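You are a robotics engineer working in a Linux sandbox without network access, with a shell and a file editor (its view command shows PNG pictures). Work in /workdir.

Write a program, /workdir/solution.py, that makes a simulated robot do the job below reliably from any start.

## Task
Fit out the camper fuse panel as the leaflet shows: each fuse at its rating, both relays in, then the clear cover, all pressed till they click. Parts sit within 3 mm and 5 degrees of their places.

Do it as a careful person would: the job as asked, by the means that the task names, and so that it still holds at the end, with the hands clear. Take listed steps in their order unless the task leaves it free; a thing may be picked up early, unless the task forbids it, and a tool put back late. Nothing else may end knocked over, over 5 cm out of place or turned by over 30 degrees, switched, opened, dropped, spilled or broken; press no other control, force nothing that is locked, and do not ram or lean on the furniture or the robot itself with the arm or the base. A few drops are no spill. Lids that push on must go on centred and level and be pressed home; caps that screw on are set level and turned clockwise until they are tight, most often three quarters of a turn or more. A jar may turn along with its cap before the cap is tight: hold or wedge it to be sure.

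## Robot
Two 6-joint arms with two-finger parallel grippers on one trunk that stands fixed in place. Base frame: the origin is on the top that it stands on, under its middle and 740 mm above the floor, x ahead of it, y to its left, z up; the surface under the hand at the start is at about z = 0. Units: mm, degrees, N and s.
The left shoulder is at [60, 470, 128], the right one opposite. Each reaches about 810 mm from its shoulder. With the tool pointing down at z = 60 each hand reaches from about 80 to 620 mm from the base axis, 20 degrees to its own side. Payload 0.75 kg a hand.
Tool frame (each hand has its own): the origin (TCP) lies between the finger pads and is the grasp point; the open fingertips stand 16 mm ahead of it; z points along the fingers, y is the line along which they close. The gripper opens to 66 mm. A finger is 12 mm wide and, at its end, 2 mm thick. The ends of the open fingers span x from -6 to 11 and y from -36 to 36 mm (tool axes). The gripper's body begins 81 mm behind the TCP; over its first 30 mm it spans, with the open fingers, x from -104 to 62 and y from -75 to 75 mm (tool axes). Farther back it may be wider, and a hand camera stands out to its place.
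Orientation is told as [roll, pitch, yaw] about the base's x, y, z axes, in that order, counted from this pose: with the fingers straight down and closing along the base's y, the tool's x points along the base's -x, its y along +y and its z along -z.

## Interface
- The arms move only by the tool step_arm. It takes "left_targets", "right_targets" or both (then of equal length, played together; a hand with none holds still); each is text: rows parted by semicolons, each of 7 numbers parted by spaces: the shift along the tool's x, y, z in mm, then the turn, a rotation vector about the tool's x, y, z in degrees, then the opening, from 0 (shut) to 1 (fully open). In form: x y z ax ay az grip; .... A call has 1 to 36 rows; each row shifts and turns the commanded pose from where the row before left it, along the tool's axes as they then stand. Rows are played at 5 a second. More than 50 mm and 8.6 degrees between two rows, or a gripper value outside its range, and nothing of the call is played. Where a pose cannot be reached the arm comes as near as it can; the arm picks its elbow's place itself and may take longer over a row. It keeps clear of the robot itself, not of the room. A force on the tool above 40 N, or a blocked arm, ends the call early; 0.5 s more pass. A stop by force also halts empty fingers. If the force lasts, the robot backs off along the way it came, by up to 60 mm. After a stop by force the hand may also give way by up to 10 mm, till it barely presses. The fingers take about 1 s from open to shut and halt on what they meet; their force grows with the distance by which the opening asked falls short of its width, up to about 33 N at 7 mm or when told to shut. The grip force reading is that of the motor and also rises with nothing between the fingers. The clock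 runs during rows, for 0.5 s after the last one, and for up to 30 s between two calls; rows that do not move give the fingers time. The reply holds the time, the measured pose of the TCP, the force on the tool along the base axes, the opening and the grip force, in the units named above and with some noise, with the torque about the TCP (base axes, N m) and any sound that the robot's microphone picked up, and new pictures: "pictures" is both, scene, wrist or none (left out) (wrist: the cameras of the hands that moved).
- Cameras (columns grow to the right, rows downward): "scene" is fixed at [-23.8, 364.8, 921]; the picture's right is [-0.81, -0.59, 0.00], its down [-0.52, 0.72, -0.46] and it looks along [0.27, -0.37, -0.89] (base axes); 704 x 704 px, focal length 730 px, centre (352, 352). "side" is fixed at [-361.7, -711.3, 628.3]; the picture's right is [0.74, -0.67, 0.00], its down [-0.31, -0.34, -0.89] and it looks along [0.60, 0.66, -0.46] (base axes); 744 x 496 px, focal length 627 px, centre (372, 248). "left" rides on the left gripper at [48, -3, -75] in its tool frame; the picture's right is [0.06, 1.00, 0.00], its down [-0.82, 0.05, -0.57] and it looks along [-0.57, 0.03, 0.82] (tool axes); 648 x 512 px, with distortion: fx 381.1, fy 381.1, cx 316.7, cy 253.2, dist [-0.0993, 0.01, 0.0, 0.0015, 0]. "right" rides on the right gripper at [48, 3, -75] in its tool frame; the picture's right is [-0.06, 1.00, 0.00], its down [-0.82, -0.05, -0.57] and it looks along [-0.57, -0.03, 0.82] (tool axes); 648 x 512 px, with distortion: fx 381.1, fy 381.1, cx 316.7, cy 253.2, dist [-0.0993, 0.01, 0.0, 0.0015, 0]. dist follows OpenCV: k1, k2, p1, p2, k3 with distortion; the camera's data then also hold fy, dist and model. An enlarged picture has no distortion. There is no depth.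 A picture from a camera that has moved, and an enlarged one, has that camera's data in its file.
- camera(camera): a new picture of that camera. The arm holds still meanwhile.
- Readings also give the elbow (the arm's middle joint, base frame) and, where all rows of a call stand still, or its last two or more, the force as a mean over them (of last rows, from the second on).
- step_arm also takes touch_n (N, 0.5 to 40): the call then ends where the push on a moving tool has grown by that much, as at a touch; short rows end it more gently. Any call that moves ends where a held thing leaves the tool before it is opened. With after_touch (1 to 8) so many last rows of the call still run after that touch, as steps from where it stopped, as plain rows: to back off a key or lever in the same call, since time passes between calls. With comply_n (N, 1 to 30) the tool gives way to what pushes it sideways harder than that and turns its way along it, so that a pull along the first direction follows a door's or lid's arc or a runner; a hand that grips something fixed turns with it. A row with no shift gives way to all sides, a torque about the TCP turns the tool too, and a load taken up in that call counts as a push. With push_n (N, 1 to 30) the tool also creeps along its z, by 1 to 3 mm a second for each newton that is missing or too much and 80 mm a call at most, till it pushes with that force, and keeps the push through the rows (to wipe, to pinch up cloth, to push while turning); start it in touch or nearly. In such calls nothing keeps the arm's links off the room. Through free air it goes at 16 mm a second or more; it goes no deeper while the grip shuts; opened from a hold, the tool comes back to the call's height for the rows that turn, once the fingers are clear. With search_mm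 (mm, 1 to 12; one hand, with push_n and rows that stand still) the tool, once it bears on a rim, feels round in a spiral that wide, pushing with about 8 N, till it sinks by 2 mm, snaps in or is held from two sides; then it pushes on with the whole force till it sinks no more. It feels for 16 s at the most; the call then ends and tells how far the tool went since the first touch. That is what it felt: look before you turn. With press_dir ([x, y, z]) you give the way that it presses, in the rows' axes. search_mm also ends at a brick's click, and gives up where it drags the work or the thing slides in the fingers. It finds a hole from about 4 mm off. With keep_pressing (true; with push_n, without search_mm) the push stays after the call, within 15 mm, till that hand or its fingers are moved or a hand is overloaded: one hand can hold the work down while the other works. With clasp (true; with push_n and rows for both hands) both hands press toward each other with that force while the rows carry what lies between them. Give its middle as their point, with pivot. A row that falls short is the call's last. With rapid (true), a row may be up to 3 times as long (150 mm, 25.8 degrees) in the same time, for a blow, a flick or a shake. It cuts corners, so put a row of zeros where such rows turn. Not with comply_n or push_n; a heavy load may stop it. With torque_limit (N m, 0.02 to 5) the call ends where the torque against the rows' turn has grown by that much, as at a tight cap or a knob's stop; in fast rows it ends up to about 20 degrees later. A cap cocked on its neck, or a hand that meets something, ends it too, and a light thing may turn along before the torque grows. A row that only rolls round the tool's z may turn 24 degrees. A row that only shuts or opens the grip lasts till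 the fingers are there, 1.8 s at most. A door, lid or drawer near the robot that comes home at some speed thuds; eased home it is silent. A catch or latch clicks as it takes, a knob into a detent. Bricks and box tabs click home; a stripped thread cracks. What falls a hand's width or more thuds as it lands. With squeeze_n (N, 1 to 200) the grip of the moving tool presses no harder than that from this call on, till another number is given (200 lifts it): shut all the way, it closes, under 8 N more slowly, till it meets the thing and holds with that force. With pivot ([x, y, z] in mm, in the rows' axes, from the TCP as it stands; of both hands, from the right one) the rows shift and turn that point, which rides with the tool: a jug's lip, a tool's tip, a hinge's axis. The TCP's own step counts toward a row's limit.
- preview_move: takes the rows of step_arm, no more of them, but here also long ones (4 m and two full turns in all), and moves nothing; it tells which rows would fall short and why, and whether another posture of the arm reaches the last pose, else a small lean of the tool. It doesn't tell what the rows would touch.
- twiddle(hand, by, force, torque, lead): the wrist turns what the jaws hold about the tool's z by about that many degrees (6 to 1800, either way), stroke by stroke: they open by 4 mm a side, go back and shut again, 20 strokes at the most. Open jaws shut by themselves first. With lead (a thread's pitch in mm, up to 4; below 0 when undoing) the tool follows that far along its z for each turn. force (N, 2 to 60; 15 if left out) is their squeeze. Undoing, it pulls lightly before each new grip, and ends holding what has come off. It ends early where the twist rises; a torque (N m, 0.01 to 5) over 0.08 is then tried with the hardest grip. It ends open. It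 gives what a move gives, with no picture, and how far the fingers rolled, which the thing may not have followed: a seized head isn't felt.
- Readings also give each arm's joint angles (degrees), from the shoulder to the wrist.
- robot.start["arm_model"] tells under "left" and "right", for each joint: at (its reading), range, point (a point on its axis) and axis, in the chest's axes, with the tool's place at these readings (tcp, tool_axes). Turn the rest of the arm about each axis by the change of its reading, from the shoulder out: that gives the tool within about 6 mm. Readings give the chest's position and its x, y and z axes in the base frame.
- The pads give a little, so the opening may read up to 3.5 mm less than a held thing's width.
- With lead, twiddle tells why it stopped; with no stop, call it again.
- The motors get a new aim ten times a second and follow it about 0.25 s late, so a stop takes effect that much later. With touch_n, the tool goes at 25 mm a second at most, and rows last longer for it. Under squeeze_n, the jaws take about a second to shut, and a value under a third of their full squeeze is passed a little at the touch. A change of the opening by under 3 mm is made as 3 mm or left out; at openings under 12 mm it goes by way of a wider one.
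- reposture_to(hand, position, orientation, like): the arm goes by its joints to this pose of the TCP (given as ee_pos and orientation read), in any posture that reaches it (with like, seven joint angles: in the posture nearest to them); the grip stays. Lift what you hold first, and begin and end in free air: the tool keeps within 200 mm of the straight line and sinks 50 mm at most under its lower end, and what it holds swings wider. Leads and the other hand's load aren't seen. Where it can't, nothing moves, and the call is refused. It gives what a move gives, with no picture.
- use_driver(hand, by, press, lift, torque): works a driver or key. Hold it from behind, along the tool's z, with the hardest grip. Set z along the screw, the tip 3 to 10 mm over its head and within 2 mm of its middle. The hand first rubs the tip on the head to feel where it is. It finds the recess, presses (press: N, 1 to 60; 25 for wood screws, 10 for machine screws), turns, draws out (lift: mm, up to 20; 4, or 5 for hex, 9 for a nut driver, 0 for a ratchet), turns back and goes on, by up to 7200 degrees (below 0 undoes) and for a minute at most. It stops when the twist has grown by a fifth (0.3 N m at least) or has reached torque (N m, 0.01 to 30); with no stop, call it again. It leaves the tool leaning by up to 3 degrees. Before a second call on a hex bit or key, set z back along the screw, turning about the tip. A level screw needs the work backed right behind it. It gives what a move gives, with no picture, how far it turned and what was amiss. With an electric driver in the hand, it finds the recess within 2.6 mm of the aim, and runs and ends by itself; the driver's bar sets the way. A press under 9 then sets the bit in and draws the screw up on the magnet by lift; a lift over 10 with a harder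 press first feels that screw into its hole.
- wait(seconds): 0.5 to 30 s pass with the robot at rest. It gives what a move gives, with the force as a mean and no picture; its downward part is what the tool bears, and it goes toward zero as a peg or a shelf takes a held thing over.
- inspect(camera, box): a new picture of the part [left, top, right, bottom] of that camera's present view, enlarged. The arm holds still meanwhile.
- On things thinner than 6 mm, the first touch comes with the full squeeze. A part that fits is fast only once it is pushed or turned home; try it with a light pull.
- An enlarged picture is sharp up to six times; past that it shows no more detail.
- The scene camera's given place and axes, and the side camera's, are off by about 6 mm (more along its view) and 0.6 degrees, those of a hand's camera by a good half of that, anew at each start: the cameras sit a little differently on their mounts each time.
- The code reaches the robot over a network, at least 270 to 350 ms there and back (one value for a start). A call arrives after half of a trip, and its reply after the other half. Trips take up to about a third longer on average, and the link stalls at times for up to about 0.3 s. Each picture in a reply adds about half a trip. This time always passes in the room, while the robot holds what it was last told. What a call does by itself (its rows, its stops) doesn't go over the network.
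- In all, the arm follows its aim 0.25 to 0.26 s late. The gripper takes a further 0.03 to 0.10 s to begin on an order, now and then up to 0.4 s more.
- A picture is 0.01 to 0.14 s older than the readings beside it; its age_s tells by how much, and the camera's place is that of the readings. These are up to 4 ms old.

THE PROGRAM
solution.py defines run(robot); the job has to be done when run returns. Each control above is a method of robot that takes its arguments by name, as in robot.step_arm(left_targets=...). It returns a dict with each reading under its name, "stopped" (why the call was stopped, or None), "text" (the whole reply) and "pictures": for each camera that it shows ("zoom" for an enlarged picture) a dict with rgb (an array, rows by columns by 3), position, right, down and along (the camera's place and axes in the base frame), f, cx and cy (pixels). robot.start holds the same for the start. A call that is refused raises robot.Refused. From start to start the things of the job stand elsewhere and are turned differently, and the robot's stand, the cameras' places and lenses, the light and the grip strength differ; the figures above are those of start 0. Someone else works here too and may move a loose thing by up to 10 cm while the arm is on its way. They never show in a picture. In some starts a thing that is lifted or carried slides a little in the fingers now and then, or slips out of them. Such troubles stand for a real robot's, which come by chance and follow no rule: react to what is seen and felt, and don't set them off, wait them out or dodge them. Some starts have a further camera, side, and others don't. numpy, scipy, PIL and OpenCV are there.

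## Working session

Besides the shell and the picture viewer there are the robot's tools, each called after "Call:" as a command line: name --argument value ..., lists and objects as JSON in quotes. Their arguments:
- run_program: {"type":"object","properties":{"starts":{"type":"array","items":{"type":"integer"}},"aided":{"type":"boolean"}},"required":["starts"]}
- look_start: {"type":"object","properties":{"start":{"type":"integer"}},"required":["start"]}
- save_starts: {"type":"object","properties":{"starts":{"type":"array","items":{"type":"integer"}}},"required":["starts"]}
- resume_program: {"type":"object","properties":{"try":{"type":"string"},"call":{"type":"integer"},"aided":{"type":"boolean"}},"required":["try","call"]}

Start 0 reads:
t: 0.0
left_ee_pos: [335.0, 114.9, 219.7]
left_orientation: [0.6, 0.4, -0.1]
left_force: [0.8, 0.4, -0.2]
left_moment: [-0.03, -0.01, 0.0]
left_grip_width: 66.0
left_grasp_force: 0.2
left_joint angles: [52.2, 18.7, 0.0, 66.2, 0.0, 95.8, 52.1]
left_elbow: [153.9, 349.0, 392.9]
right_ee_pos: [321.1, -149.4, 220.0]
right_orientation: [-0.5, 0.4, 0.0]
right_force: [-0.5, 0.8, 0.2]
right_moment: [-0.03, 0.01, 0.01]
right_grip_width: 66.0
right_grasp_force: 0.0
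right_joint angles: [50.8, 11.1, 0.0, 77.3, 0.0, 92.4, 50.7]
right_elbow: [133.0, -380.0, 411.0]
chest position: [-0.1, 0.0, 127.8]
chest axes: [[1.0, -0.0002, 0.0], [0.0002, 1.0, 0.0], [0.0, 0.0, 1.0]]
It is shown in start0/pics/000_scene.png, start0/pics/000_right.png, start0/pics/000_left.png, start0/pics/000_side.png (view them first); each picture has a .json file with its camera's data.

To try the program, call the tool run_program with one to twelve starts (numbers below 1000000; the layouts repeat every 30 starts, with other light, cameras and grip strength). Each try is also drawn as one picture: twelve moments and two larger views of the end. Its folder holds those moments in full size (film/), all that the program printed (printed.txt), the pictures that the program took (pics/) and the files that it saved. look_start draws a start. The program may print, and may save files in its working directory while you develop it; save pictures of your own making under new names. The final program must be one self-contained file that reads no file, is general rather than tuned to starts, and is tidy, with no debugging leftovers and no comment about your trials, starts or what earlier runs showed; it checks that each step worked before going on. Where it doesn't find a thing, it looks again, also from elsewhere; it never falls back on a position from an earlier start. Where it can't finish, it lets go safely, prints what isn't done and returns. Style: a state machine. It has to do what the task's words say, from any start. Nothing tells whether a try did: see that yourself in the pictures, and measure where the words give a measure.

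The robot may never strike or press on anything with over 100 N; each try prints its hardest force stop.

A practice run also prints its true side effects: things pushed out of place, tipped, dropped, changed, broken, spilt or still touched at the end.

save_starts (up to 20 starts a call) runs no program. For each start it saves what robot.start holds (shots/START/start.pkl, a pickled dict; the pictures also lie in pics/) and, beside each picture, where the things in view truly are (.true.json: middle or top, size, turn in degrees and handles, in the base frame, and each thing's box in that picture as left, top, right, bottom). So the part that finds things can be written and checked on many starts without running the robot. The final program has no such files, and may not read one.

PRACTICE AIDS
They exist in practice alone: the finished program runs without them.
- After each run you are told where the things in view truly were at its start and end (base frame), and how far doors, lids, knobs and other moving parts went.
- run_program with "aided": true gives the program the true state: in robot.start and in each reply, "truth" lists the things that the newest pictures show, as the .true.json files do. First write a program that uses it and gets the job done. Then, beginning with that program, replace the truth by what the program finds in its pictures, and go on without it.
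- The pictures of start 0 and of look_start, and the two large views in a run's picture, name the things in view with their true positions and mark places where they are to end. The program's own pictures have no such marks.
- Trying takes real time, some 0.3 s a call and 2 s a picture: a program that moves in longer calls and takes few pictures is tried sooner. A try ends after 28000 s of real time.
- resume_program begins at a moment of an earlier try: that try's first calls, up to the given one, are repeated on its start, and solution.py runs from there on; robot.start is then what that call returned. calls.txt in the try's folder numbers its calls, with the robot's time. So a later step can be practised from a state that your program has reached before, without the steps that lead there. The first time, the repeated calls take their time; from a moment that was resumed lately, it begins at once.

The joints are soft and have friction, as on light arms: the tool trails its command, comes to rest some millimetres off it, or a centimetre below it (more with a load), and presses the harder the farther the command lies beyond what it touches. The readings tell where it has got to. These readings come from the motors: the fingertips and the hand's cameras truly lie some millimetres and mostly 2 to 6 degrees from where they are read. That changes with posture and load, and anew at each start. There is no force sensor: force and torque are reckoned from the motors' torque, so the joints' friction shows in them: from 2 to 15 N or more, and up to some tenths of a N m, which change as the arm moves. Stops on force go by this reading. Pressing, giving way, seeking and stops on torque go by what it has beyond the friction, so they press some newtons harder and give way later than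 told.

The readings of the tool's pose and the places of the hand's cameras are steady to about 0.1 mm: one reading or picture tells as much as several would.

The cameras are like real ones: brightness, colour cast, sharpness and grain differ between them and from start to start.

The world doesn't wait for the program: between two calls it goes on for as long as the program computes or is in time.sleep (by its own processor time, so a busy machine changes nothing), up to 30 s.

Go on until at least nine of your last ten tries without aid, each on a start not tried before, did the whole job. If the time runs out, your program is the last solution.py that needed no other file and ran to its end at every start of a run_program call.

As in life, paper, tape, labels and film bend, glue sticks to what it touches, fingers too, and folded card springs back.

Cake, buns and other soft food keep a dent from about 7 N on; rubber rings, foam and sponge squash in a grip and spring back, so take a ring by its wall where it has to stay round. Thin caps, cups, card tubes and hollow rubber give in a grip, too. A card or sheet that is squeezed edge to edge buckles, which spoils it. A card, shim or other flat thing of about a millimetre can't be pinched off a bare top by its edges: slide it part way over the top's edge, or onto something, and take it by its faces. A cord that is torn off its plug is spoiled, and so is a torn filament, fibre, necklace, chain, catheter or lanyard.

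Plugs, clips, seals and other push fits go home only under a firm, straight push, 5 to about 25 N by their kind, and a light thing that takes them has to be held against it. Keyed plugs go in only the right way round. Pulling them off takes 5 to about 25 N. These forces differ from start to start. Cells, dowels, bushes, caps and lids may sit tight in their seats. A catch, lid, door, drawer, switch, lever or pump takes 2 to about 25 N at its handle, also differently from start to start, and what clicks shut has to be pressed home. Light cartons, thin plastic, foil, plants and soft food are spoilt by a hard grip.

```bash
cd /workdir; ls -laR . | head -60; nproc; free -g; python3 -c "import numpy, scipy, cv2, PIL; print(numpy.__version__, scipy.__version__, cv2.__version__, PIL.__version__)"; cat start0/pics/*.json
```

```text
.:
total 16
drwxr-xr-x  4 agent agent 4096 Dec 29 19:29 .
drwxr-xr-x 22 root  root  4096 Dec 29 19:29 ..
drwxr-xr-x  2 agent agent 4096 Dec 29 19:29 pics
drwxr-xr-x  3 agent agent 4096 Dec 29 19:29 start0

./pics:
total 8
drwxr-xr-x 2 agent agent 4096 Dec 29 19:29 .
drwxr-xr-x 4 agent agent 4096 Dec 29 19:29 ..

./start0:
total 12
drwxr-xr-x 3 agent agent 4096 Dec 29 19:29 .
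drwxr-xr-x 4 agent agent 4096 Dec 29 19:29 ..
drwxr-xr-x 2 agent agent 4096 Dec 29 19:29 pics

./start0/pics:
total 2252
drwxr-xr-x 2 agent agent   4096 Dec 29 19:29 .
drwxr-xr-x 3 agent agent   4096 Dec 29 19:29 ..
-rw-r--r-- 1 agent agent    266 Jan  1  1970 000_left.json
-rw-r--r-- 1 agent agent 506546 Jan  1  1970 000_left.png
-rw-r--r-- 1 agent agent    270 Jan  1  1970 000_right.json
-rw-r--r-- 1 agent agent 501352 Jan  1  1970 000_right.png
-rw-r--r-- 1 agent agent    192 Jan  1  1970 000_scene.json
-rw-r--r-- 1 agent agent 697492 Jan  1  1970 000_scene.png
-rw-r--r-- 1 agent agent    196 Jan  1  1970 000_side.json
-rw-r--r-- 1 agent agent 569268 Jan  1  1970 000_side.png
2
               total        used        free      shared  buff/cache   available
Mem:               3           0           3           0           0           3
Swap:              0           0           0
2.3.5 1.16.1 4.12.0 12.3.0
{"position": [287.8, 112.1, 294.6], "right": [-0.0578, 0.9983, 0.0113], "down": [0.821, 0.0412, 0.5695], "along": [0.5681, 0.0422, -0.8219], "f": 381.1, "cx": 316.7, "cy": 253.2, "fy": 381.1, "dist": [-0.0993, 0.01, 0.0, 0.0015, 0], "model": "radial", "age_s": 0.11}{"position": [273.5, -145.2, 294.7], "right": [0.0593, 0.9982, -0.0091], "down": [0.821, -0.0436, 0.5692], "along": [0.5678, -0.0412, -0.8222], "f": 381.1, "cx": 316.7, "cy": 253.2, "fy": 381.1, "dist": [-0.0993, 0.01, 0.0, 0.0015, 0], "model": "radial", "age_s": 0.125}{"position": [-23.8, 364.8, 921.0], "right": [-0.81, -0.5864, 0.0], "down": [-0.5216, 0.7206, -0.4568], "along": [0.2678, -0.37, -0.8896], "f": 730.5, "cx": 352.0, "cy": 352.0, "age_s": 0.126}{"position": [-361.7, -711.3, 628.3], "right": [0.7383, -0.6745, 0.0], "down": [-0.3079, -0.337, -0.8897], "along": [0.6001, 0.6569, -0.4565], "f": 626.7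, "cx": 372.0, "cy": 248.0, "age_s": 0.126}
```

View /workdir/start0/pics/000_scene.png

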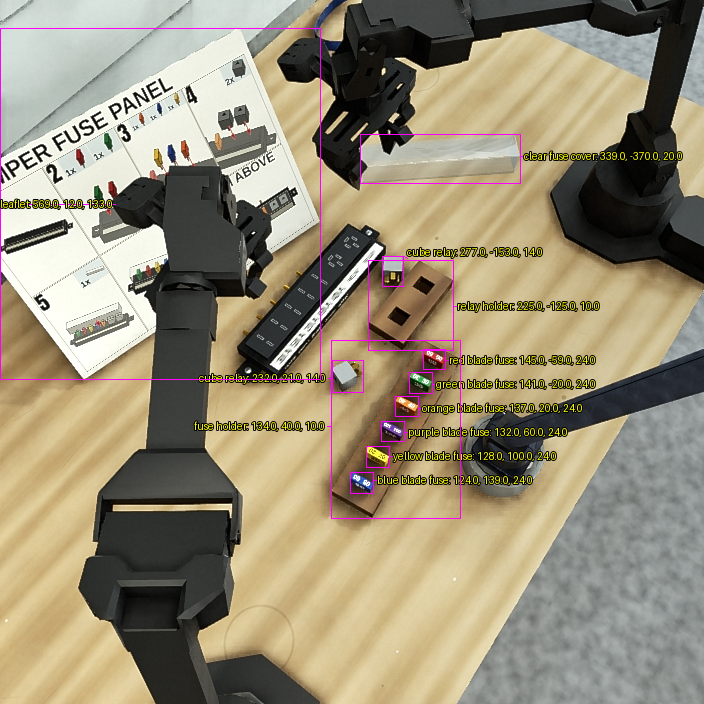

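View /workdir/start0/pics/000_right.png

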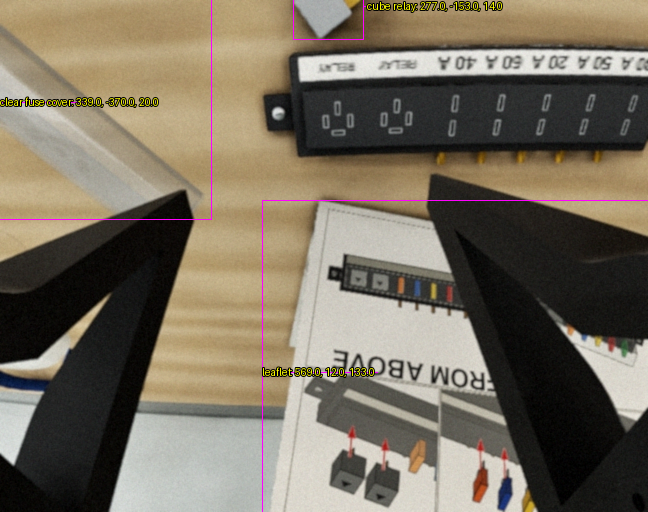

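View /workdir/start0/pics/000_left.png

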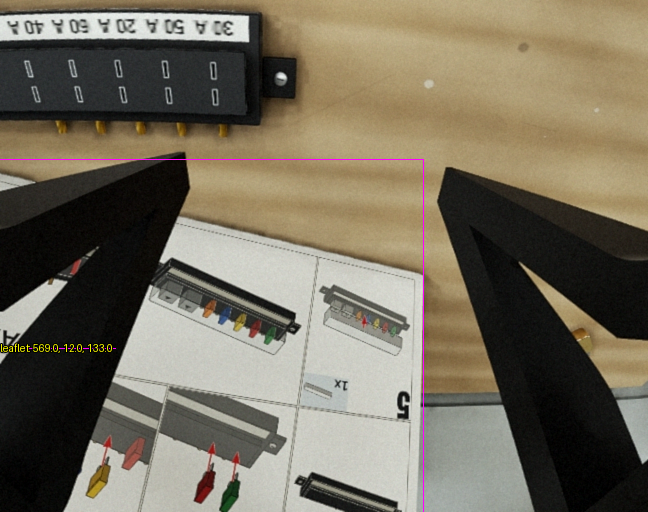

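View /workdir/start0/pics/000_side.png

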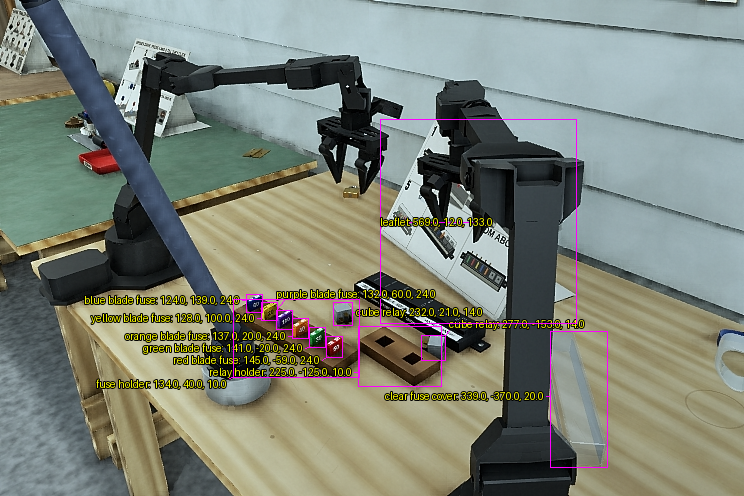

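Call:
save_starts --starts '[0,1,2,3,4,5,6,7,8,9,10,11,12,13,14,15,16,17,18,19]'

```text
shots/0: start.pkl, pics/000_scene.true.json, pics/000_right.true.json, pics/000_left.true.json, pics/000_side.true.json
shots/1: start.pkl, pics/000_scene.true.json, pics/000_right.true.json, pics/000_left.true.json, pics/000_side.true.json
shots/2: start.pkl, pics/000_scene.true.json, pics/000_right.true.json, pics/000_left.true.json, pics/000_side.true.json
shots/3: start.pkl, pics/000_scene.true.json, pics/000_right.true.json, pics/000_left.true.json, pics/000_side.true.json
shots/4: start.pkl, pics/000_scene.true.json, pics/000_right.true.json, pics/000_left.true.json, pics/000_side.true.json
shots/5: start.pkl, pics/000_scene.true.json, pics/000_right.true.json, pics/000_left.true.json, pics/000_side.true.json
shots/6: start.pkl, pics/000_scene.true.json, pics/000_right.true.json, pics/000_left.true.json, pics/000_side.true.json
shots/7: start.pkl, pics/000_scene.true.json, pics/000_right.true.json, pics/000_left.true.json, pics/000_side.true.json
shots/8: start.pkl, pics/000_scene.true.json, pics/000_right.true.json, pics/000_left.true.json, pics/000_side.true.json
shots/9: start.pkl, pics/000_scene.true.json, pics/000_right.true.json, pics/000_left.true.json, pics/000_side.true.json
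shots/10: start.pkl, pics/000_scene.true.json, pics/000_right.true.json, pics/000_left.true.json, pics/000_side.true.json
shots/11: start.pkl, pics/000_scene.true.json, pics/000_right.true.json, pics/000_left.true.json, pics/000_side.true.json
shots/12: start.pkl, pics/000_scene.true.json, pics/000_right.true.json, pics/000_left.true.json, pics/000_side.true.json
shots/13: start.pkl, pics/000_scene.true.json, pics/000_right.true.json, pics/000_left.true.json, pics/000_side.true.json
shots/14: start.pkl, pics/000_scene.true.json, pics/000_right.true.json, pics/000_left.true.json, pics/000_side.true.json
shots/15: start.pkl, pics/000_scene.true.json, pics/000_right.true.json, pics/000_left.true.json, pics/000_side.true.json
shots/16: start.pkl, pics/000_scene.true.json, pics/000_right.true.json, pics/000_left.true.json, pics/000_side.true.json
shots/17: start.pkl, pics/000_scene.true.json, pics/000_right.true.json, pics/000_left.true.json, pics/000_side.true.json
shots/18: start.pkl, pics/000_scene.true.json, pics/000_right.true.json, pics/000_left.true.json, pics/000_side.true.json
shots/19: start.pkl, pics/000_scene.true.json, pics/000_right.true.json, pics/000_left.true.json, pics/000_side.true.json
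```

Call:
save_starts --starts '[20,21,22,23,24,25,26,27,28,29]'

```text
shots/20: start.pkl, pics/000_scene.true.json, pics/000_right.true.json, pics/000_left.true.json, pics/000_side.true.json
shots/21: start.pkl, pics/000_scene.true.json, pics/000_right.true.json, pics/000_left.true.json, pics/000_side.true.json
shots/22: start.pkl, pics/000_scene.true.json, pics/000_right.true.json, pics/000_left.true.json, pics/000_side.true.json
shots/23: start.pkl, pics/000_scene.true.json, pics/000_right.true.json, pics/000_left.true.json, pics/000_side.true.json
shots/24: start.pkl, pics/000_scene.true.json, pics/000_right.true.json, pics/000_left.true.json, pics/000_side.true.json
shots/25: start.pkl, pics/000_scene.true.json, pics/000_right.true.json, pics/000_left.true.json, pics/000_side.true.json
shots/26: start.pkl, pics/000_scene.true.json, pics/000_right.true.json, pics/000_left.true.json, pics/000_side.true.json
shots/27: start.pkl, pics/000_scene.true.json, pics/000_right.true.json, pics/000_left.true.json, pics/000_side.true.json
shots/28: start.pkl, pics/000_scene.true.json, pics/000_right.true.json, pics/000_left.true.json, pics/000_side.true.json
shots/29: start.pkl, pics/000_scene.true.json, pics/000_right.true.json, pics/000_left.true.json, pics/000_side.true.json
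```

```bash
cd /workdir; ls -R shots/0; cat shots/0/pics/000_scene.true.json; echo; python3 -c "
import pickle
s=pickle.load(open('shots/0/start.pkl','rb'))
for k,v in s.items():
    if k=='pictures':
        for c,p in v.items(): print(c,{a:(b if a!='rgb' else b.shape) for a,b in p.items()})
    else: print(k,':',v)
"
```

```text
shots/0:
pics
start.pkl

shots/0/pics:
000_left.json
000_left.png
000_left.true.json
000_right.json
000_right.png
000_right.true.json
000_scene.json
000_scene.png
000_scene.true.json
000_side.json
000_side.png
000_side.true.json
{"time_s": 0.0, "things": [{"name": "blue blade fuse", "centre": [124.0, 139.0, 24.0], "size": [8.0, 29.0, 34.0], "yaw": -84.0, "tilt": 0, "foot_top_z": [7.0, 42.0], "box": [350, 472, 373, 493]}, {"name": "yellow blade fuse", "centre": [128.0, 100.0, 24.0], "size": [8.0, 29.0, 34.0], "yaw": -84.0, "tilt": 0, "foot_top_z": [7.0, 42.0], "box": [366, 446, 389, 467]}, {"name": "orange blade fuse", "centre": [137.0, 20.0, 24.0], "size": [8.0, 29.0, 34.0], "yaw": -84.0, "tilt": 0, "foot_top_z": [7.0, 42.0], "box": [395, 396, 418, 416]}, {"name": "green blade fuse", "centre": [141.0, -20.0, 24.0], "size": [8.0, 29.0, 34.0], "yaw": -84.0, "tilt": 0, "foot_top_z": [7.0, 42.0], "box": [409, 372, 432, 393]}, {"name": "red blade fuse", "centre": [145.0, -59.0, 24.0], "size": [8.0, 29.0, 34.0], "yaw": -84.0, "tilt": 0, "foot_top_z": [7.0, 42.0], "box": [423, 349, 445, 369]}, {"name": "cube relay", "centre": [232.0, 21.0, 14.0], "size": [28.0, 28.0, 36.0], "yaw": -109.0, "tilt": 90, "foot_top_z": [0.0, 28.0], "box": [332, 360, 363, 392]}, {"name": "cube relay", "centre": [277.0, -153.0, 14.0], "size": [28.0, 28.0, 36.0], "yaw": 125.0, "tilt": 90, "foot_top_z": [0.0, 28.0], "box": [382, 256, 403, 286]}, {"name": "clear fuse cover",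 "centre": [339.0, -370.0, 20.0], "size": [253.0, 47.0, 40.0], "yaw": -139.0, "tilt": 0, "foot_top_z": [0.0, 40.0], "box": [360, 134, 520, 183]}, {"name": "relay holder", "centre": [225.0, -125.0, 10.0], "size": [130.0, 60.0, 20.0], "yaw": -90.0, "tilt": 0, "foot_top_z": [0.0, 20.0], "box": [368, 260, 453, 350]}, {"name": "leaflet", "centre": [569.0, 12.0, 133.0], "size": [420.0, 193.0, 265.0], "yaw": -104.0, "tilt": 0, "foot_top_z": [0.0, 265.0], "box": [0, 28, 320, 379]}, {"name": "purple blade fuse", "centre": [132.0, 60.0, 24.0], "size": [8.0, 29.0, 34.0], "yaw": -84.0, "tilt": 0, "foot_top_z": [7.0, 42.0], "box": [381, 421, 404, 441]}, {"name": "fuse holder", "centre": [134.0, 40.0, 10.0], "size": [250.0, 60.0, 20.0], "yaw": -84.0, "tilt": 0, "foot_top_z": [0.0, 20.0], "box": [331, 340, 460, 518]}]}
stopped : None
text : t: 0.0
left_ee_pos: [335.0, 114.9, 219.7]
left_orientation: [0.6, 0.4, -0.1]
left_force: [0.8, 0.4, -0.2]
left_moment: [-0.03, -0.01, 0.0]
left_grip_width: 66.0
left_grasp_force: 0.2
left_joint angles: [52.2, 18.7, 0.0, 66.2, 0.0, 95.8, 52.1]
left_elbow: [153.9, 349.0, 392.9]
right_ee_pos: [321.1, -149.4, 220.0]
right_orientation: [-0.5, 0.4, 0.0]
right_force: [-0.5, 0.8, 0.2]
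right_moment: [-0.03, 0.01, 0.01]
right_grip_width: 66.0
right_grasp_force: 0.0
right_joint angles: [50.8, 11.1, 0.0, 77.3, 0.0, 92.4, 50.7]
right_elbow: [133.0, -380.0, 411.0]
chest position: [-0.1, 0.0, 127.8]
chest axes: [[1.0, -0.0002, 0.0], [0.0002, 1.0, 0.0], [0.0, 0.0, 1.0]]
t : 0.0
left_ee_pos : [335.0, 114.9, 219.7]
left_orientation : [0.6, 0.4, -0.1]
left_force : [0.8, 0.4, -0.2]
left_moment : [-0.03, -0.01, 0.0]
left_grip_width : 66.0
left_grasp_force : 0.2
left_joint angles : [52.2, 18.7, 0.0, 66.2, 0.0, 95.8, 52.1]
left_elbow : [153.9, 349.0, 392.9]
right_ee_pos : [321.1, -149.4, 220.0]
right_orientation : [-0.5, 0.4, 0.0]
right_force : [-0.5, 0.8, 0.2]
right_moment : [-0.03, 0.01, 0.01]
right_grip_width : 66.0
right_grasp_force : 0.0
right_joint angles : [50.8, 11.1, 0.0, 77.3, 0.0, 92.4, 50.7]
right_elbow : [133.0, -380.0, 411.0]
chest position : [-0.1, 0.0, 127.8]
chest axes : [[1.0, -0.0002, 0.0], [0.0002, 1.0, 0.0], [0.0, 0.0, 1.0]]
scene {'position': array([-23.8, 364.8, 921. ]), 'right': array([-0.81  , -0.5864,  0.    ]), 'down': array([-0.5216,  0.7206, -0.4568]), 'along': array([ 0.2678, -0.37  , -0.8896]), 'f': 730.5, 'cx': 352.0, 'cy': 352.0, 'age_s': 0.126, 'rgb': (704, 704, 3)}
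right {'position': array([ 273.5, -145.2,  294.7]), 'right': array([ 0.0593,  0.9982, -0.0091]), 'down': array([ 0.821 , -0.0436,  0.5692]), 'along': array([ 0.5678, -0.0412, -0.8222]), 'f': 381.1, 'cx': 316.7, 'cy': 253.2, 'fy': 381.1, 'dist': array([-0.0993,  0.01  ,  0.    ,  0.0015,  0.    ]), 'model': 'radial', 'age_s': 0.125, 'rgb': (512, 648, 3)}
left {'position': array([287.8, 112.1, 294.6]), 'right': array([-0.0578,  0.9983,  0.0113]), 'down': array([0.821 , 0.0412, 0.5695]), 'along': array([ 0.5681,  0.0422, -0.8219]), 'f': 381.1, 'cx': 316.7, 'cy': 253.2, 'fy': 381.1, 'dist': array([-0.0993,  0.01  ,  0.    ,  0.0015,  0.    ]), 'model': 'radial', 'age_s': 0.11, 'rgb': (512, 648, 3)}
side {'position': array([-361.7, -711.3,  628.3]), 'right': array([ 0.7383, -0.6745,  0.    ]), 'down': array([-0.3079, -0.337 , -0.8897]), 'along': array([ 0.6001,  0.6569, -0.4565]), 'f': 626.7, 'cx': 372.0, 'cy': 248.0, 'age_s': 0.126, 'rgb': (496, 744, 3)}
arm_model : {'left': {'at': [52.23, 18.74, 0.0, 66.23, 0.01, 95.78, 52.1], 'range': [[-175.0, 175.0], [-104.0, 70.0], [0.0, 0.0], [2.0, 178.0], [-175.0, 175.0], [-105.0, 126.0], [-175.0, 175.0]], 'point': [[60.0, 470.0, -48.0], [60.0, 470.0, 0.0], [60.0, 470.0, 0.0], [153.6, 349.2, 265.0], [275.6, 191.8, 282.5], [336.6, 113.0, 291.3], [335.8, 114.1, 186.6]], 'axis': [[0.0, 0.0, -1.0], [0.7904, 0.6126, 0.0], [0.0, 0.0, 0.0], [0.7904, 0.6126, 0.0], [-0.6102, 0.7874, -0.0876], [0.7904, 0.6125, -0.0001], [0.0081, -0.0103, 0.9999]], 'slides': [False, False, False, False, False, False, False], 'tcp': [335.1, 115.1, 91.6], 'tool_axes': [[-1.0, 0.0014, 0.0074], [0.0015, 0.9999, 0.0103], [-0.0073, 0.0103, -0.9999]]}, 'right': {'at': [50.84, 11.06, 0.0, 77.29, 0.03, 92.36, 50.74], 'range': [[-175.0, 175.0], [-104.0, 70.0], [0.0, 0.0],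 [2.0, 178.0], [-175.0, 175.0], [-105.0, 126.0], [-175.0, 175.0]], 'point': [[60.0, -470.0, -48.0], [60.0, -470.0, 0.0], [60.0, -470.0, 0.0], [133.3, -380.1, 283.0], [259.5, -225.0, 288.8], [322.6, -147.5, 291.7], [321.8, -148.5, 186.9]], 'axis': [[0.0, 0.0, 1.0], [-0.7754, 0.6315, 0.0], [0.0, 0.0, 0.0], [-0.7754, 0.6315, 0.0], [0.6312, 0.7751, 0.0287], [-0.7754, 0.6315, 0.0005], [-0.0082, -0.0094, -0.9999]], 'slides': [False, False, False, False, False, False, False], 'tcp': [321.1, -149.4, 91.9], 'tool_axes': [[-1.0, -0.0009, 0.0074], [-0.001, 1.0, -0.0093], [-0.0074, -0.0094, -0.9999]]}}
```

```bash
cd /workdir; mkdir -p v; python3 -c "
import pickle,json,numpy as np,cv2,os
for i in range(30):
    s=pickle.load(open(f'shots/{i}/start.pkl','rb'))
    T={}
    for c in s['pictures']:
        f=f'shots/{i}/pics/000_{c}.true.json'
        if os.path.exists(f):
            for t in json.load(open(f))['things']: T[(t['name'],tuple(t['centre']))]=t
    print('---',i,list(s['pictures']),s['left_ee_pos'],s['right_ee_pos'],s['chest position'],s['pictures']['scene']['position'], s['arm_model']['left']['point'][0])
    for k in sorted(T):
        t=T[k]; print('   ',t['name'],t['centre'],t['size'],t['yaw'],t['tilt'])
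" > v/all.txt; head -150 v/all.txt
```

```text
--- 0 ['scene', 'right', 'left', 'side'] [335.0, 114.9, 219.7] [321.1, -149.4, 220.0] [-0.1, 0.0, 127.8] [-23.8 364.8 921. ] [60.0, 470.0, -48.0]
    blue blade fuse [124.0, 139.0, 24.0] [8.0, 29.0, 34.0] -84.0 0
    clear fuse cover [339.0, -370.0, 20.0] [253.0, 47.0, 40.0] -139.0 0
    cube relay [232.0, 21.0, 14.0] [28.0, 28.0, 36.0] -109.0 90
    cube relay [277.0, -153.0, 14.0] [28.0, 28.0, 36.0] 125.0 90
    fuse holder [134.0, 40.0, 10.0] [250.0, 60.0, 20.0] -84.0 0
    green blade fuse [141.0, -20.0, 24.0] [8.0, 29.0, 34.0] -84.0 0
    leaflet [569.0, 12.0, 133.0] [420.0, 193.0, 265.0] -104.0 0
    orange blade fuse [137.0, 20.0, 24.0] [8.0, 29.0, 34.0] -84.0 0
    purple blade fuse [132.0, 60.0, 24.0] [8.0, 29.0, 34.0] -84.0 0
    red blade fuse [145.0, -59.0, 24.0] [8.0, 29.0, 34.0] -84.0 0
    relay holder [225.0, -125.0, 10.0] [130.0, 60.0, 20.0] -90.0 0
    yellow blade fuse [128.0, 100.0, 24.0] [8.0, 29.0, 34.0] -84.0 0
--- 1 ['scene', 'right', 'left', 'side'] [341.2, 97.2, 218.8] [332.4, -122.1, 220.3] [0.1, 0.0, 127.9] [-230.4  476.8 1229.6] [60.0, 470.0, -48.0]
    blue blade fuse [290.0, 159.0, 24.0] [8.0, 29.0, 34.0] -97.0 0
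    clear fuse cover [407.0, -389.0, 20.0] [253.0, 47.0, 40.0] -126.0 0
    cube relay [158.0, -43.0, 14.0] [28.0, 28.0, 36.0] -34.0 90
    cube relay [168.0, -107.0, 14.0] [28.0, 28.0, 36.0] 30.0 90
    fuse holder [277.0, 60.0, 10.0] [250.0, 60.0, 20.0] -97.0 0
    green blade fuse [269.0, 0.0, 24.0] [8.0, 29.0, 34.0] -97.0 0
    leaflet [567.0, 83.0, 133.0] [420.0, 193.0, 265.0] -87.0 0
    orange blade fuse [275.0, 40.0, 24.0] [8.0, 29.0, 34.0] -97.0 0
    purple blade fuse [280.0, 79.0, 24.0] [8.0, 29.0, 34.0] -97.0 0
    red blade fuse [264.0, -40.0, 24.0] [8.0, 29.0, 34.0] -97.0 0
    relay holder [275.0, -175.0, 10.0] [130.0, 60.0, 20.0] -90.0 0
    yellow blade fuse [285.0, 119.0, 24.0] [8.0, 29.0, 34.0] -97.0 0
--- 2 ['scene', 'right', 'left', 'side'] [374.9, 186.7, 219.6] [346.3, -72.8, 219.1] [0.1, -0.1, 127.9] [-603.6  679.7  777. ] [60.0, 470.0, -48.0]
    blue blade fuse [242.0, 257.0, 24.0] [8.0, 29.0, 34.0] -109.0 0
    clear fuse cover [364.0, -304.0, 20.0] [253.0, 47.0, 40.0] 11.0 0
    cube relay [98.0, -79.0, 14.0] [28.0, 28.0, 36.0] 173.0 90
    cube relay [178.0, -279.0, 14.0] [28.0, 28.0, 36.0] 57.0 90
    fuse holder [209.0, 162.0, 10.0] [250.0, 60.0, 20.0] -109.0 0
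    green blade fuse [189.0, 106.0, 24.0] [8.0, 29.0, 34.0] -109.0 0
    leaflet [589.0, -21.0, 133.0] [420.0, 193.0, 265.0] -87.0 0
    orange blade fuse [203.0, 143.0, 24.0] [8.0, 29.0, 34.0] -109.0 0
    padlock [640.0, 470.0, 8.0] [40.0, 62.0, 15.0] -50.0 0
    purple blade fuse [216.0, 181.0, 24.0] [8.0, 29.0, 34.0] -109.0 0
    red blade fuse [176.0, 68.0, 24.0] [8.0, 29.0, 34.0] -109.0 0
    relay holder [225.0, -125.0, 10.0] [130.0, 60.0, 20.0] -90.0 0
    yellow blade fuse [229.0, 219.0, 24.0] [8.0, 29.0, 34.0] -109.0 0
--- 3 ['scene', 'right', 'left', 'side'] [310.5, 170.7, 242.7] [319.9, -151.5, 220.1] [-0.0, -0.2, 128.1] [-217.7  263.4  846.1] [60.0, 470.0, -48.0]
    blue blade fuse [251.0, 219.0, 24.0] [8.0, 29.0, 34.0] -93.0 0
    clear fuse cover [428.0, -399.0, 20.0] [253.0, 47.0, 40.0] 5.0 0
    cube relay [170.0, -56.0, 14.0] [28.0, 28.0, 36.0] -44.0 90
    cube relay [284.0, -213.0, 14.0] [28.0, 28.0, 36.0] 86.0 90
    fuse holder [246.0, 119.0, 10.0] [250.0, 60.0, 20.0] -93.0 0
    green blade fuse [243.0, 59.0, 24.0] [8.0, 29.0, 34.0] -93.0 0
    leaflet [572.0, -43.0, 133.0] [420.0, 193.0, 265.0] -77.0 0
    orange blade fuse [245.0, 99.0, 24.0] [8.0, 29.0, 34.0] -93.0 0
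    purple blade fuse [247.0, 139.0, 24.0] [8.0, 29.0, 34.0] -93.0 0
    red blade fuse [241.0, 19.0, 24.0] [8.0, 29.0, 34.0] -93.0 0
    relay holder [225.0, -175.0, 10.0] [130.0, 60.0, 20.0] -90.0 0
    yellow blade fuse [249.0, 179.0, 24.0] [8.0, 29.0, 34.0] -93.0 0
--- 4 ['scene', 'right', 'left', 'side'] [346.1, 76.6, 218.9] [325.4, -263.2, 276.2] [0.0, -0.1, 128.0] [-195.   459.4  690.7] [60.0, 470.0, -48.0]
    blue blade fuse [263.0, 134.0, 24.0] [8.0, 29.0, 34.0] -118.0 0
    clear fuse cover [358.0, -346.0, 20.0] [253.0, 47.0, 40.0] 12.0 0
    cube relay [162.0, -281.0, 14.0] [28.0, 28.0, 36.0] 99.0 90
    cube relay [174.0, -163.0, 14.0] [28.0, 28.0, 36.0] 50.0 90
    fuse holder [216.0, 45.0, 10.0] [250.0, 60.0, 20.0] -118.0 0
    green blade fuse [188.0, -7.0, 24.0] [8.0, 29.0, 34.0] -118.0 0
    leaflet [499.0, -60.0, 133.0] [420.0, 193.0, 265.0] -92.0 0
    orange blade fuse [207.0, 28.0, 24.0] [8.0, 29.0, 34.0] -118.0 0
    purple blade fuse [226.0, 63.0, 24.0] [8.0, 29.0, 34.0] -118.0 0
    red blade fuse [169.0, -43.0, 24.0] [8.0, 29.0, 34.0] -118.0 0
    relay holder [225.0, -175.0, 10.0] [130.0, 60.0, 20.0] -90.0 0
    yellow blade fuse [245.0, 98.0, 24.0] [8.0, 29.0, 34.0] -118.0 0
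--- 5 ['scene', 'right', 'left', 'side'] [339.7, 101.1, 259.2] [365.1, -274.6, 221.4] [-0.1, -0.0, 127.9] [-199.1  237.7  935.3] [60.0, 470.0, -48.0]
    blue blade fuse [193.0, 173.0, 24.0] [8.0, 29.0, 34.0] -81.0 0
    clear fuse cover [463.0, -442.0, 20.0] [253.0, 47.0, 40.0] 96.0 0
    cube relay [132.0, -235.0, 14.0] [28.0, 28.0, 36.0] 66.0 90
    cube relay [239.0, -90.0, 14.0] [28.0, 28.0, 36.0] 72.0 90
    fuse holder [209.0, 74.0, 10.0] [250.0, 60.0, 20.0] -81.0 0
    green blade fuse [219.0, 15.0, 24.0] [8.0, 29.0, 34.0] -81.0 0
    leaflet [567.0, -15.0, 133.0] [420.0, 193.0, 265.0] -76.0 0
    orange blade fuse [212.0, 55.0, 24.0] [8.0, 29.0, 34.0] -81.0 0
    purple blade fuse [206.0, 94.0, 24.0] [8.0, 29.0, 34.0] -81.0 0
    red blade fuse [225.0, -24.0, 24.0] [8.0, 29.0, 34.0] -81.0 0
    relay holder [225.0, -225.0, 10.0] [130.0, 60.0, 20.0] -90.0 0
    yellow blade fuse [200.0, 134.0, 24.0] [8.0, 29.0, 34.0] -81.0 0
--- 6 ['scene', 'right', 'left', 'side'] [350.8, 48.2, 218.7] [323.1, -266.0, 277.3] [0.1, -0.1, 128.0] [-215.8  398.9  748. ] [60.0, 470.0, -48.0]
    blue blade fuse [142.0, 141.0, 24.0] [8.0, 29.0, 34.0] -74.0 0
    clear fuse cover [384.0, -402.0, 20.0] [253.0, 47.0, 40.0] -142.0 0
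    cube relay [139.0, -123.0, 14.0] [28.0, 28.0, 36.0] -140.0 90
    cube relay [210.0, -283.0, 14.0] [28.0, 28.0, 36.0] -27.0 90
    fuse holder [169.0, 45.0, 10.0] [250.0, 60.0, 20.0] -74.0 0
    green blade fuse [185.0, -13.0, 24.0] [8.0, 29.0, 34.0] -74.0 0
    leaflet [589.0, -8.0, 133.0] [420.0, 193.0, 265.0] -80.0 0
    orange blade fuse [175.0, 26.0, 24.0] [8.0, 29.0, 34.0] -74.0 0
    purple blade fuse [164.0, 64.0, 24.0] [8.0, 29.0, 34.0] -74.0 0
    red blade fuse [196.0, -52.0, 24.0] [8.0, 29.0, 34.0] -74.0 0
    relay holder [225.0, -175.0, 10.0] [130.0, 60.0, 20.0] -90.0 0
    yellow blade fuse [153.0, 103.0, 24.0] [8.0, 29.0, 34.0] -74.0 0
--- 7 ['scene', 'right', 'left', 'side'] [339.2, 104.0, 250.8] [331.3, -126.3, 244.2] [0.1, -0.1, 128.1] [-353.5  320.1  698. ] [60.0, 470.0, -48.0]
    blue blade fuse [320.0, 141.0, 24.0] [8.0, 29.0, 34.0] -108.0 0
    clear fuse cover [389.0, -368.0, 20.0] [253.0, 47.0, 40.0] 156.0 0
    cube relay [154.0, -93.0, 14.0] [28.0, 28.0, 36.0] -171.0 90
    cube relay [334.0, -153.0, 14.0] [28.0, 28.0, 36.0] 42.0 90
    fuse holder [288.0, 46.0, 10.0] [250.0, 60.0, 20.0] -108.0 0
    green blade fuse [270.0, -11.0, 24.0] [8.0, 29.0, 34.0] -108.0 0
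    leaflet [583.0, -53.0, 133.0] [420.0, 193.0, 265.0] -85.0 0
    orange blade fuse [282.0, 27.0, 24.0] [8.0, 29.0, 34.0] -108.0 0
    purple blade fuse [295.0, 65.0, 24.0] [8.0, 29.0, 34.0] -108.0 0
    red blade fuse [257.0, -49.0, 24.0] [8.0, 29.0, 34.0] -108.0 0
    relay holder [275.0, -175.0, 10.0] [130.0, 60.0, 20.0] -90.0 0
    yellow blade fuse [307.0, 103.0, 24.0] [8.0, 29.0, 34.0] -108.0 0
--- 8 ['scene', 'right', 'left', 'side'] [352.1, 41.1, 218.4] [324.3, -263.7, 260.0] [0.1, -0.1, 127.8] [-260.8  229.7  793.3] [60.0, 470.0, -48.0]
    blue blade fuse [250.0, 119.0, 24.0] [8.0, 29.0, 34.0] -92.0 0
    clear fuse cover [366.0, -480.0, 20.0] [253.0, 47.0, 40.0] 59.0 0
    cube relay [167.0, -129.0, 14.0] [28.0, 28.0, 36.0] -156.0 90
    cube relay [208.0, -188.0, 14.0] [28.0, 28.0, 36.0] -106.0 90
    fuse holder [248.0, 19.0, 10.0] [250.0, 60.0, 20.0] -92.0 0
    green blade fuse [246.0, -41.0, 24.0] [8.0, 29.0, 34.0] -92.0 0
    leaflet [584.0, 13.0, 133.0] [420.0, 193.0, 265.0] -81.0 0
    orange blade fuse [247.0, -1.0, 24.0] [8.0, 29.0, 34.0] -92.0 0
    purple blade fuse [248.0, 39.0, 24.0] [8.0, 29.0, 34.0] -92.0 0
    red blade fuse [245.0, -81.0, 24.0] [8.0, 29.0, 34.0] -92.0 0
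    relay holder [275.0, -225.0, 10.0] [130.0, 60.0, 20.0] -90.0 0
    yellow blade fuse [249.0, 79.0, 24.0] [8.0, 29.0, 34.0] -92.0 0
--- 9 ['scene', 'right', 'left', 'side'] [340.6, 97.5, 218.9] [302.4, -184.8, 290.8] [-0.2, 0.0, 127.9] [ 133.8 -915.4  667.4] [60.0, 470.0, -48.0]
    blue blade fuse [239.0, 134.0, 24.0] [8.0, 29.0, 34.0] -101.0 0
    clear fuse cover [439.0, -407.0, 20.0] [253.0, 47.0, 40.0] -89.0 0
    cube relay [305.0, -53.0, 14.0] [28.0, 28.0, 36.0] 97.0 90
    cube relay [335.0, -275.0, 14.0] [28.0, 28.0, 36.0] 136.0 90
    fuse holder [220.0, 36.0, 10.0] [250.0, 60.0, 20.0] -101.0 0
    green blade fuse [209.0, -23.0, 24.0] [8.0, 29.0, 34.0] -101.0 0
    leaflet [622.0, -70.0, 133.0] [420.0, 193.0, 265.0] -82.0 0
    orange blade fuse [217.0, 16.0, 24.0] [8.0, 29.0, 34.0] -101.0 0
    purple blade fuse [224.0, 55.0, 24.0] [8.0, 29.0, 34.0] -101.0 0
    red blade fuse [202.0, -63.0, 24.0] [8.0, 29.0, 34.0] -101.0 0
    relay holder [275.0, -175.0, 10.0] [130.0, 60.0, 20.0] -90.0 0
    yellow blade fuse [231.0, 95.0, 24.0] [8.0, 29.0, 34.0] -101.0 0
--- 10 ['scene', 'right', 'left', 'side'] [343.5, 239.8, 269.1] [352.6, -35.0, 217.7] [-0.0, -0.0, 128.0] [ 59.8 461.9 864.8] [60.0, 470.0, -48.0]
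    blue blade fuse [275.0, 264.0, 24.0] [8.0, 29.0, 34.0] -104.0 0
    clear fuse cover [306.0, -320.0, 20.0] [253.0, 47.0, 40.0] 0.0 0
    cube relay [149.0, -54.0, 14.0] [28.0, 28.0, 36.0] -39.0 90
    cube relay [245.0, -200.0, 14.0] [28.0, 28.0, 36.0] 53.0 90
    fuse holder [251.0, 167.0, 10.0] [250.0, 60.0, 20.0] -104.0 0
    green blade fuse [236.0, 109.0, 24.0] [8.0, 29.0, 34.0] -104.0 0
    leaflet [614.0, 108.0, 133.0] [420.0, 193.0, 265.0] -88.0 0
    orange blade fuse [246.0, 148.0, 24.0] [8.0, 29.0, 34.0] -104.0 0
    purple blade fuse [256.0, 187.0, 24.0] [8.0, 29.0, 34.0] -104.0 0
    red blade fuse [226.0, 70.0, 24.0] [8.0, 29.0, 34.0] -104.0 0
    relay holder [225.0, -75.0, 10.0] [130.0, 60.0, 20.0] -90.0 0
    yellow blade fuse [265.0, 225.0, 24.0] [8.0, 29.0, 34.0] -104.0 0
--- 11 ['scene', 'right', 'left', 'side'] [348.2, 65.6, 219.1] [314.6, -162.4, 220.7] [0.1, -0.2, 128.0] [-277.6  363.8  853.4] [60.0, 470.0, -48.0]
    blue blade fuse [174.0, 143.0, 24.0] [8.0, 29.0, 34.0] -101.0 0
    clear fuse cover [372.0, -347.0, 20.0] [253.0, 47.0, 40.0] 150.0 0
    cube relay [283.0, 8.0, 14.0] [28.0, 28.0, 36.0] -38.0 90
    cube relay [361.0, -222.0, 14.0] [28.0, 28.0, 36.0] -22.0 90
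    fuse holder [155.0, 44.0, 10.0] [250.0, 60.0, 20.0] -101.0 0
```

```bash
cd /workdir; python3 -c "
import pickle,json,numpy as np,cv2,os
for k in range(0,30,6):
    ims=[]
    for i in range(k,k+6):
        s=pickle.load(open(f'shots/{i}/start.pkl','rb'))
        im=s['pictures']['scene']['rgb'][...,::-1].copy()
        im=cv2.resize(im,(640,640),interpolation=cv2.INTER_AREA)
        cv2.putText(im,str(i),(10,630),0,1,(0,0,255),2)
        ims.append(im)
    cv2.imwrite(f'v/sc{k}.png',np.vstack([np.hstack(ims[:3]),np.hstack(ims[3:])]))
"
```

```text
(no output)
```

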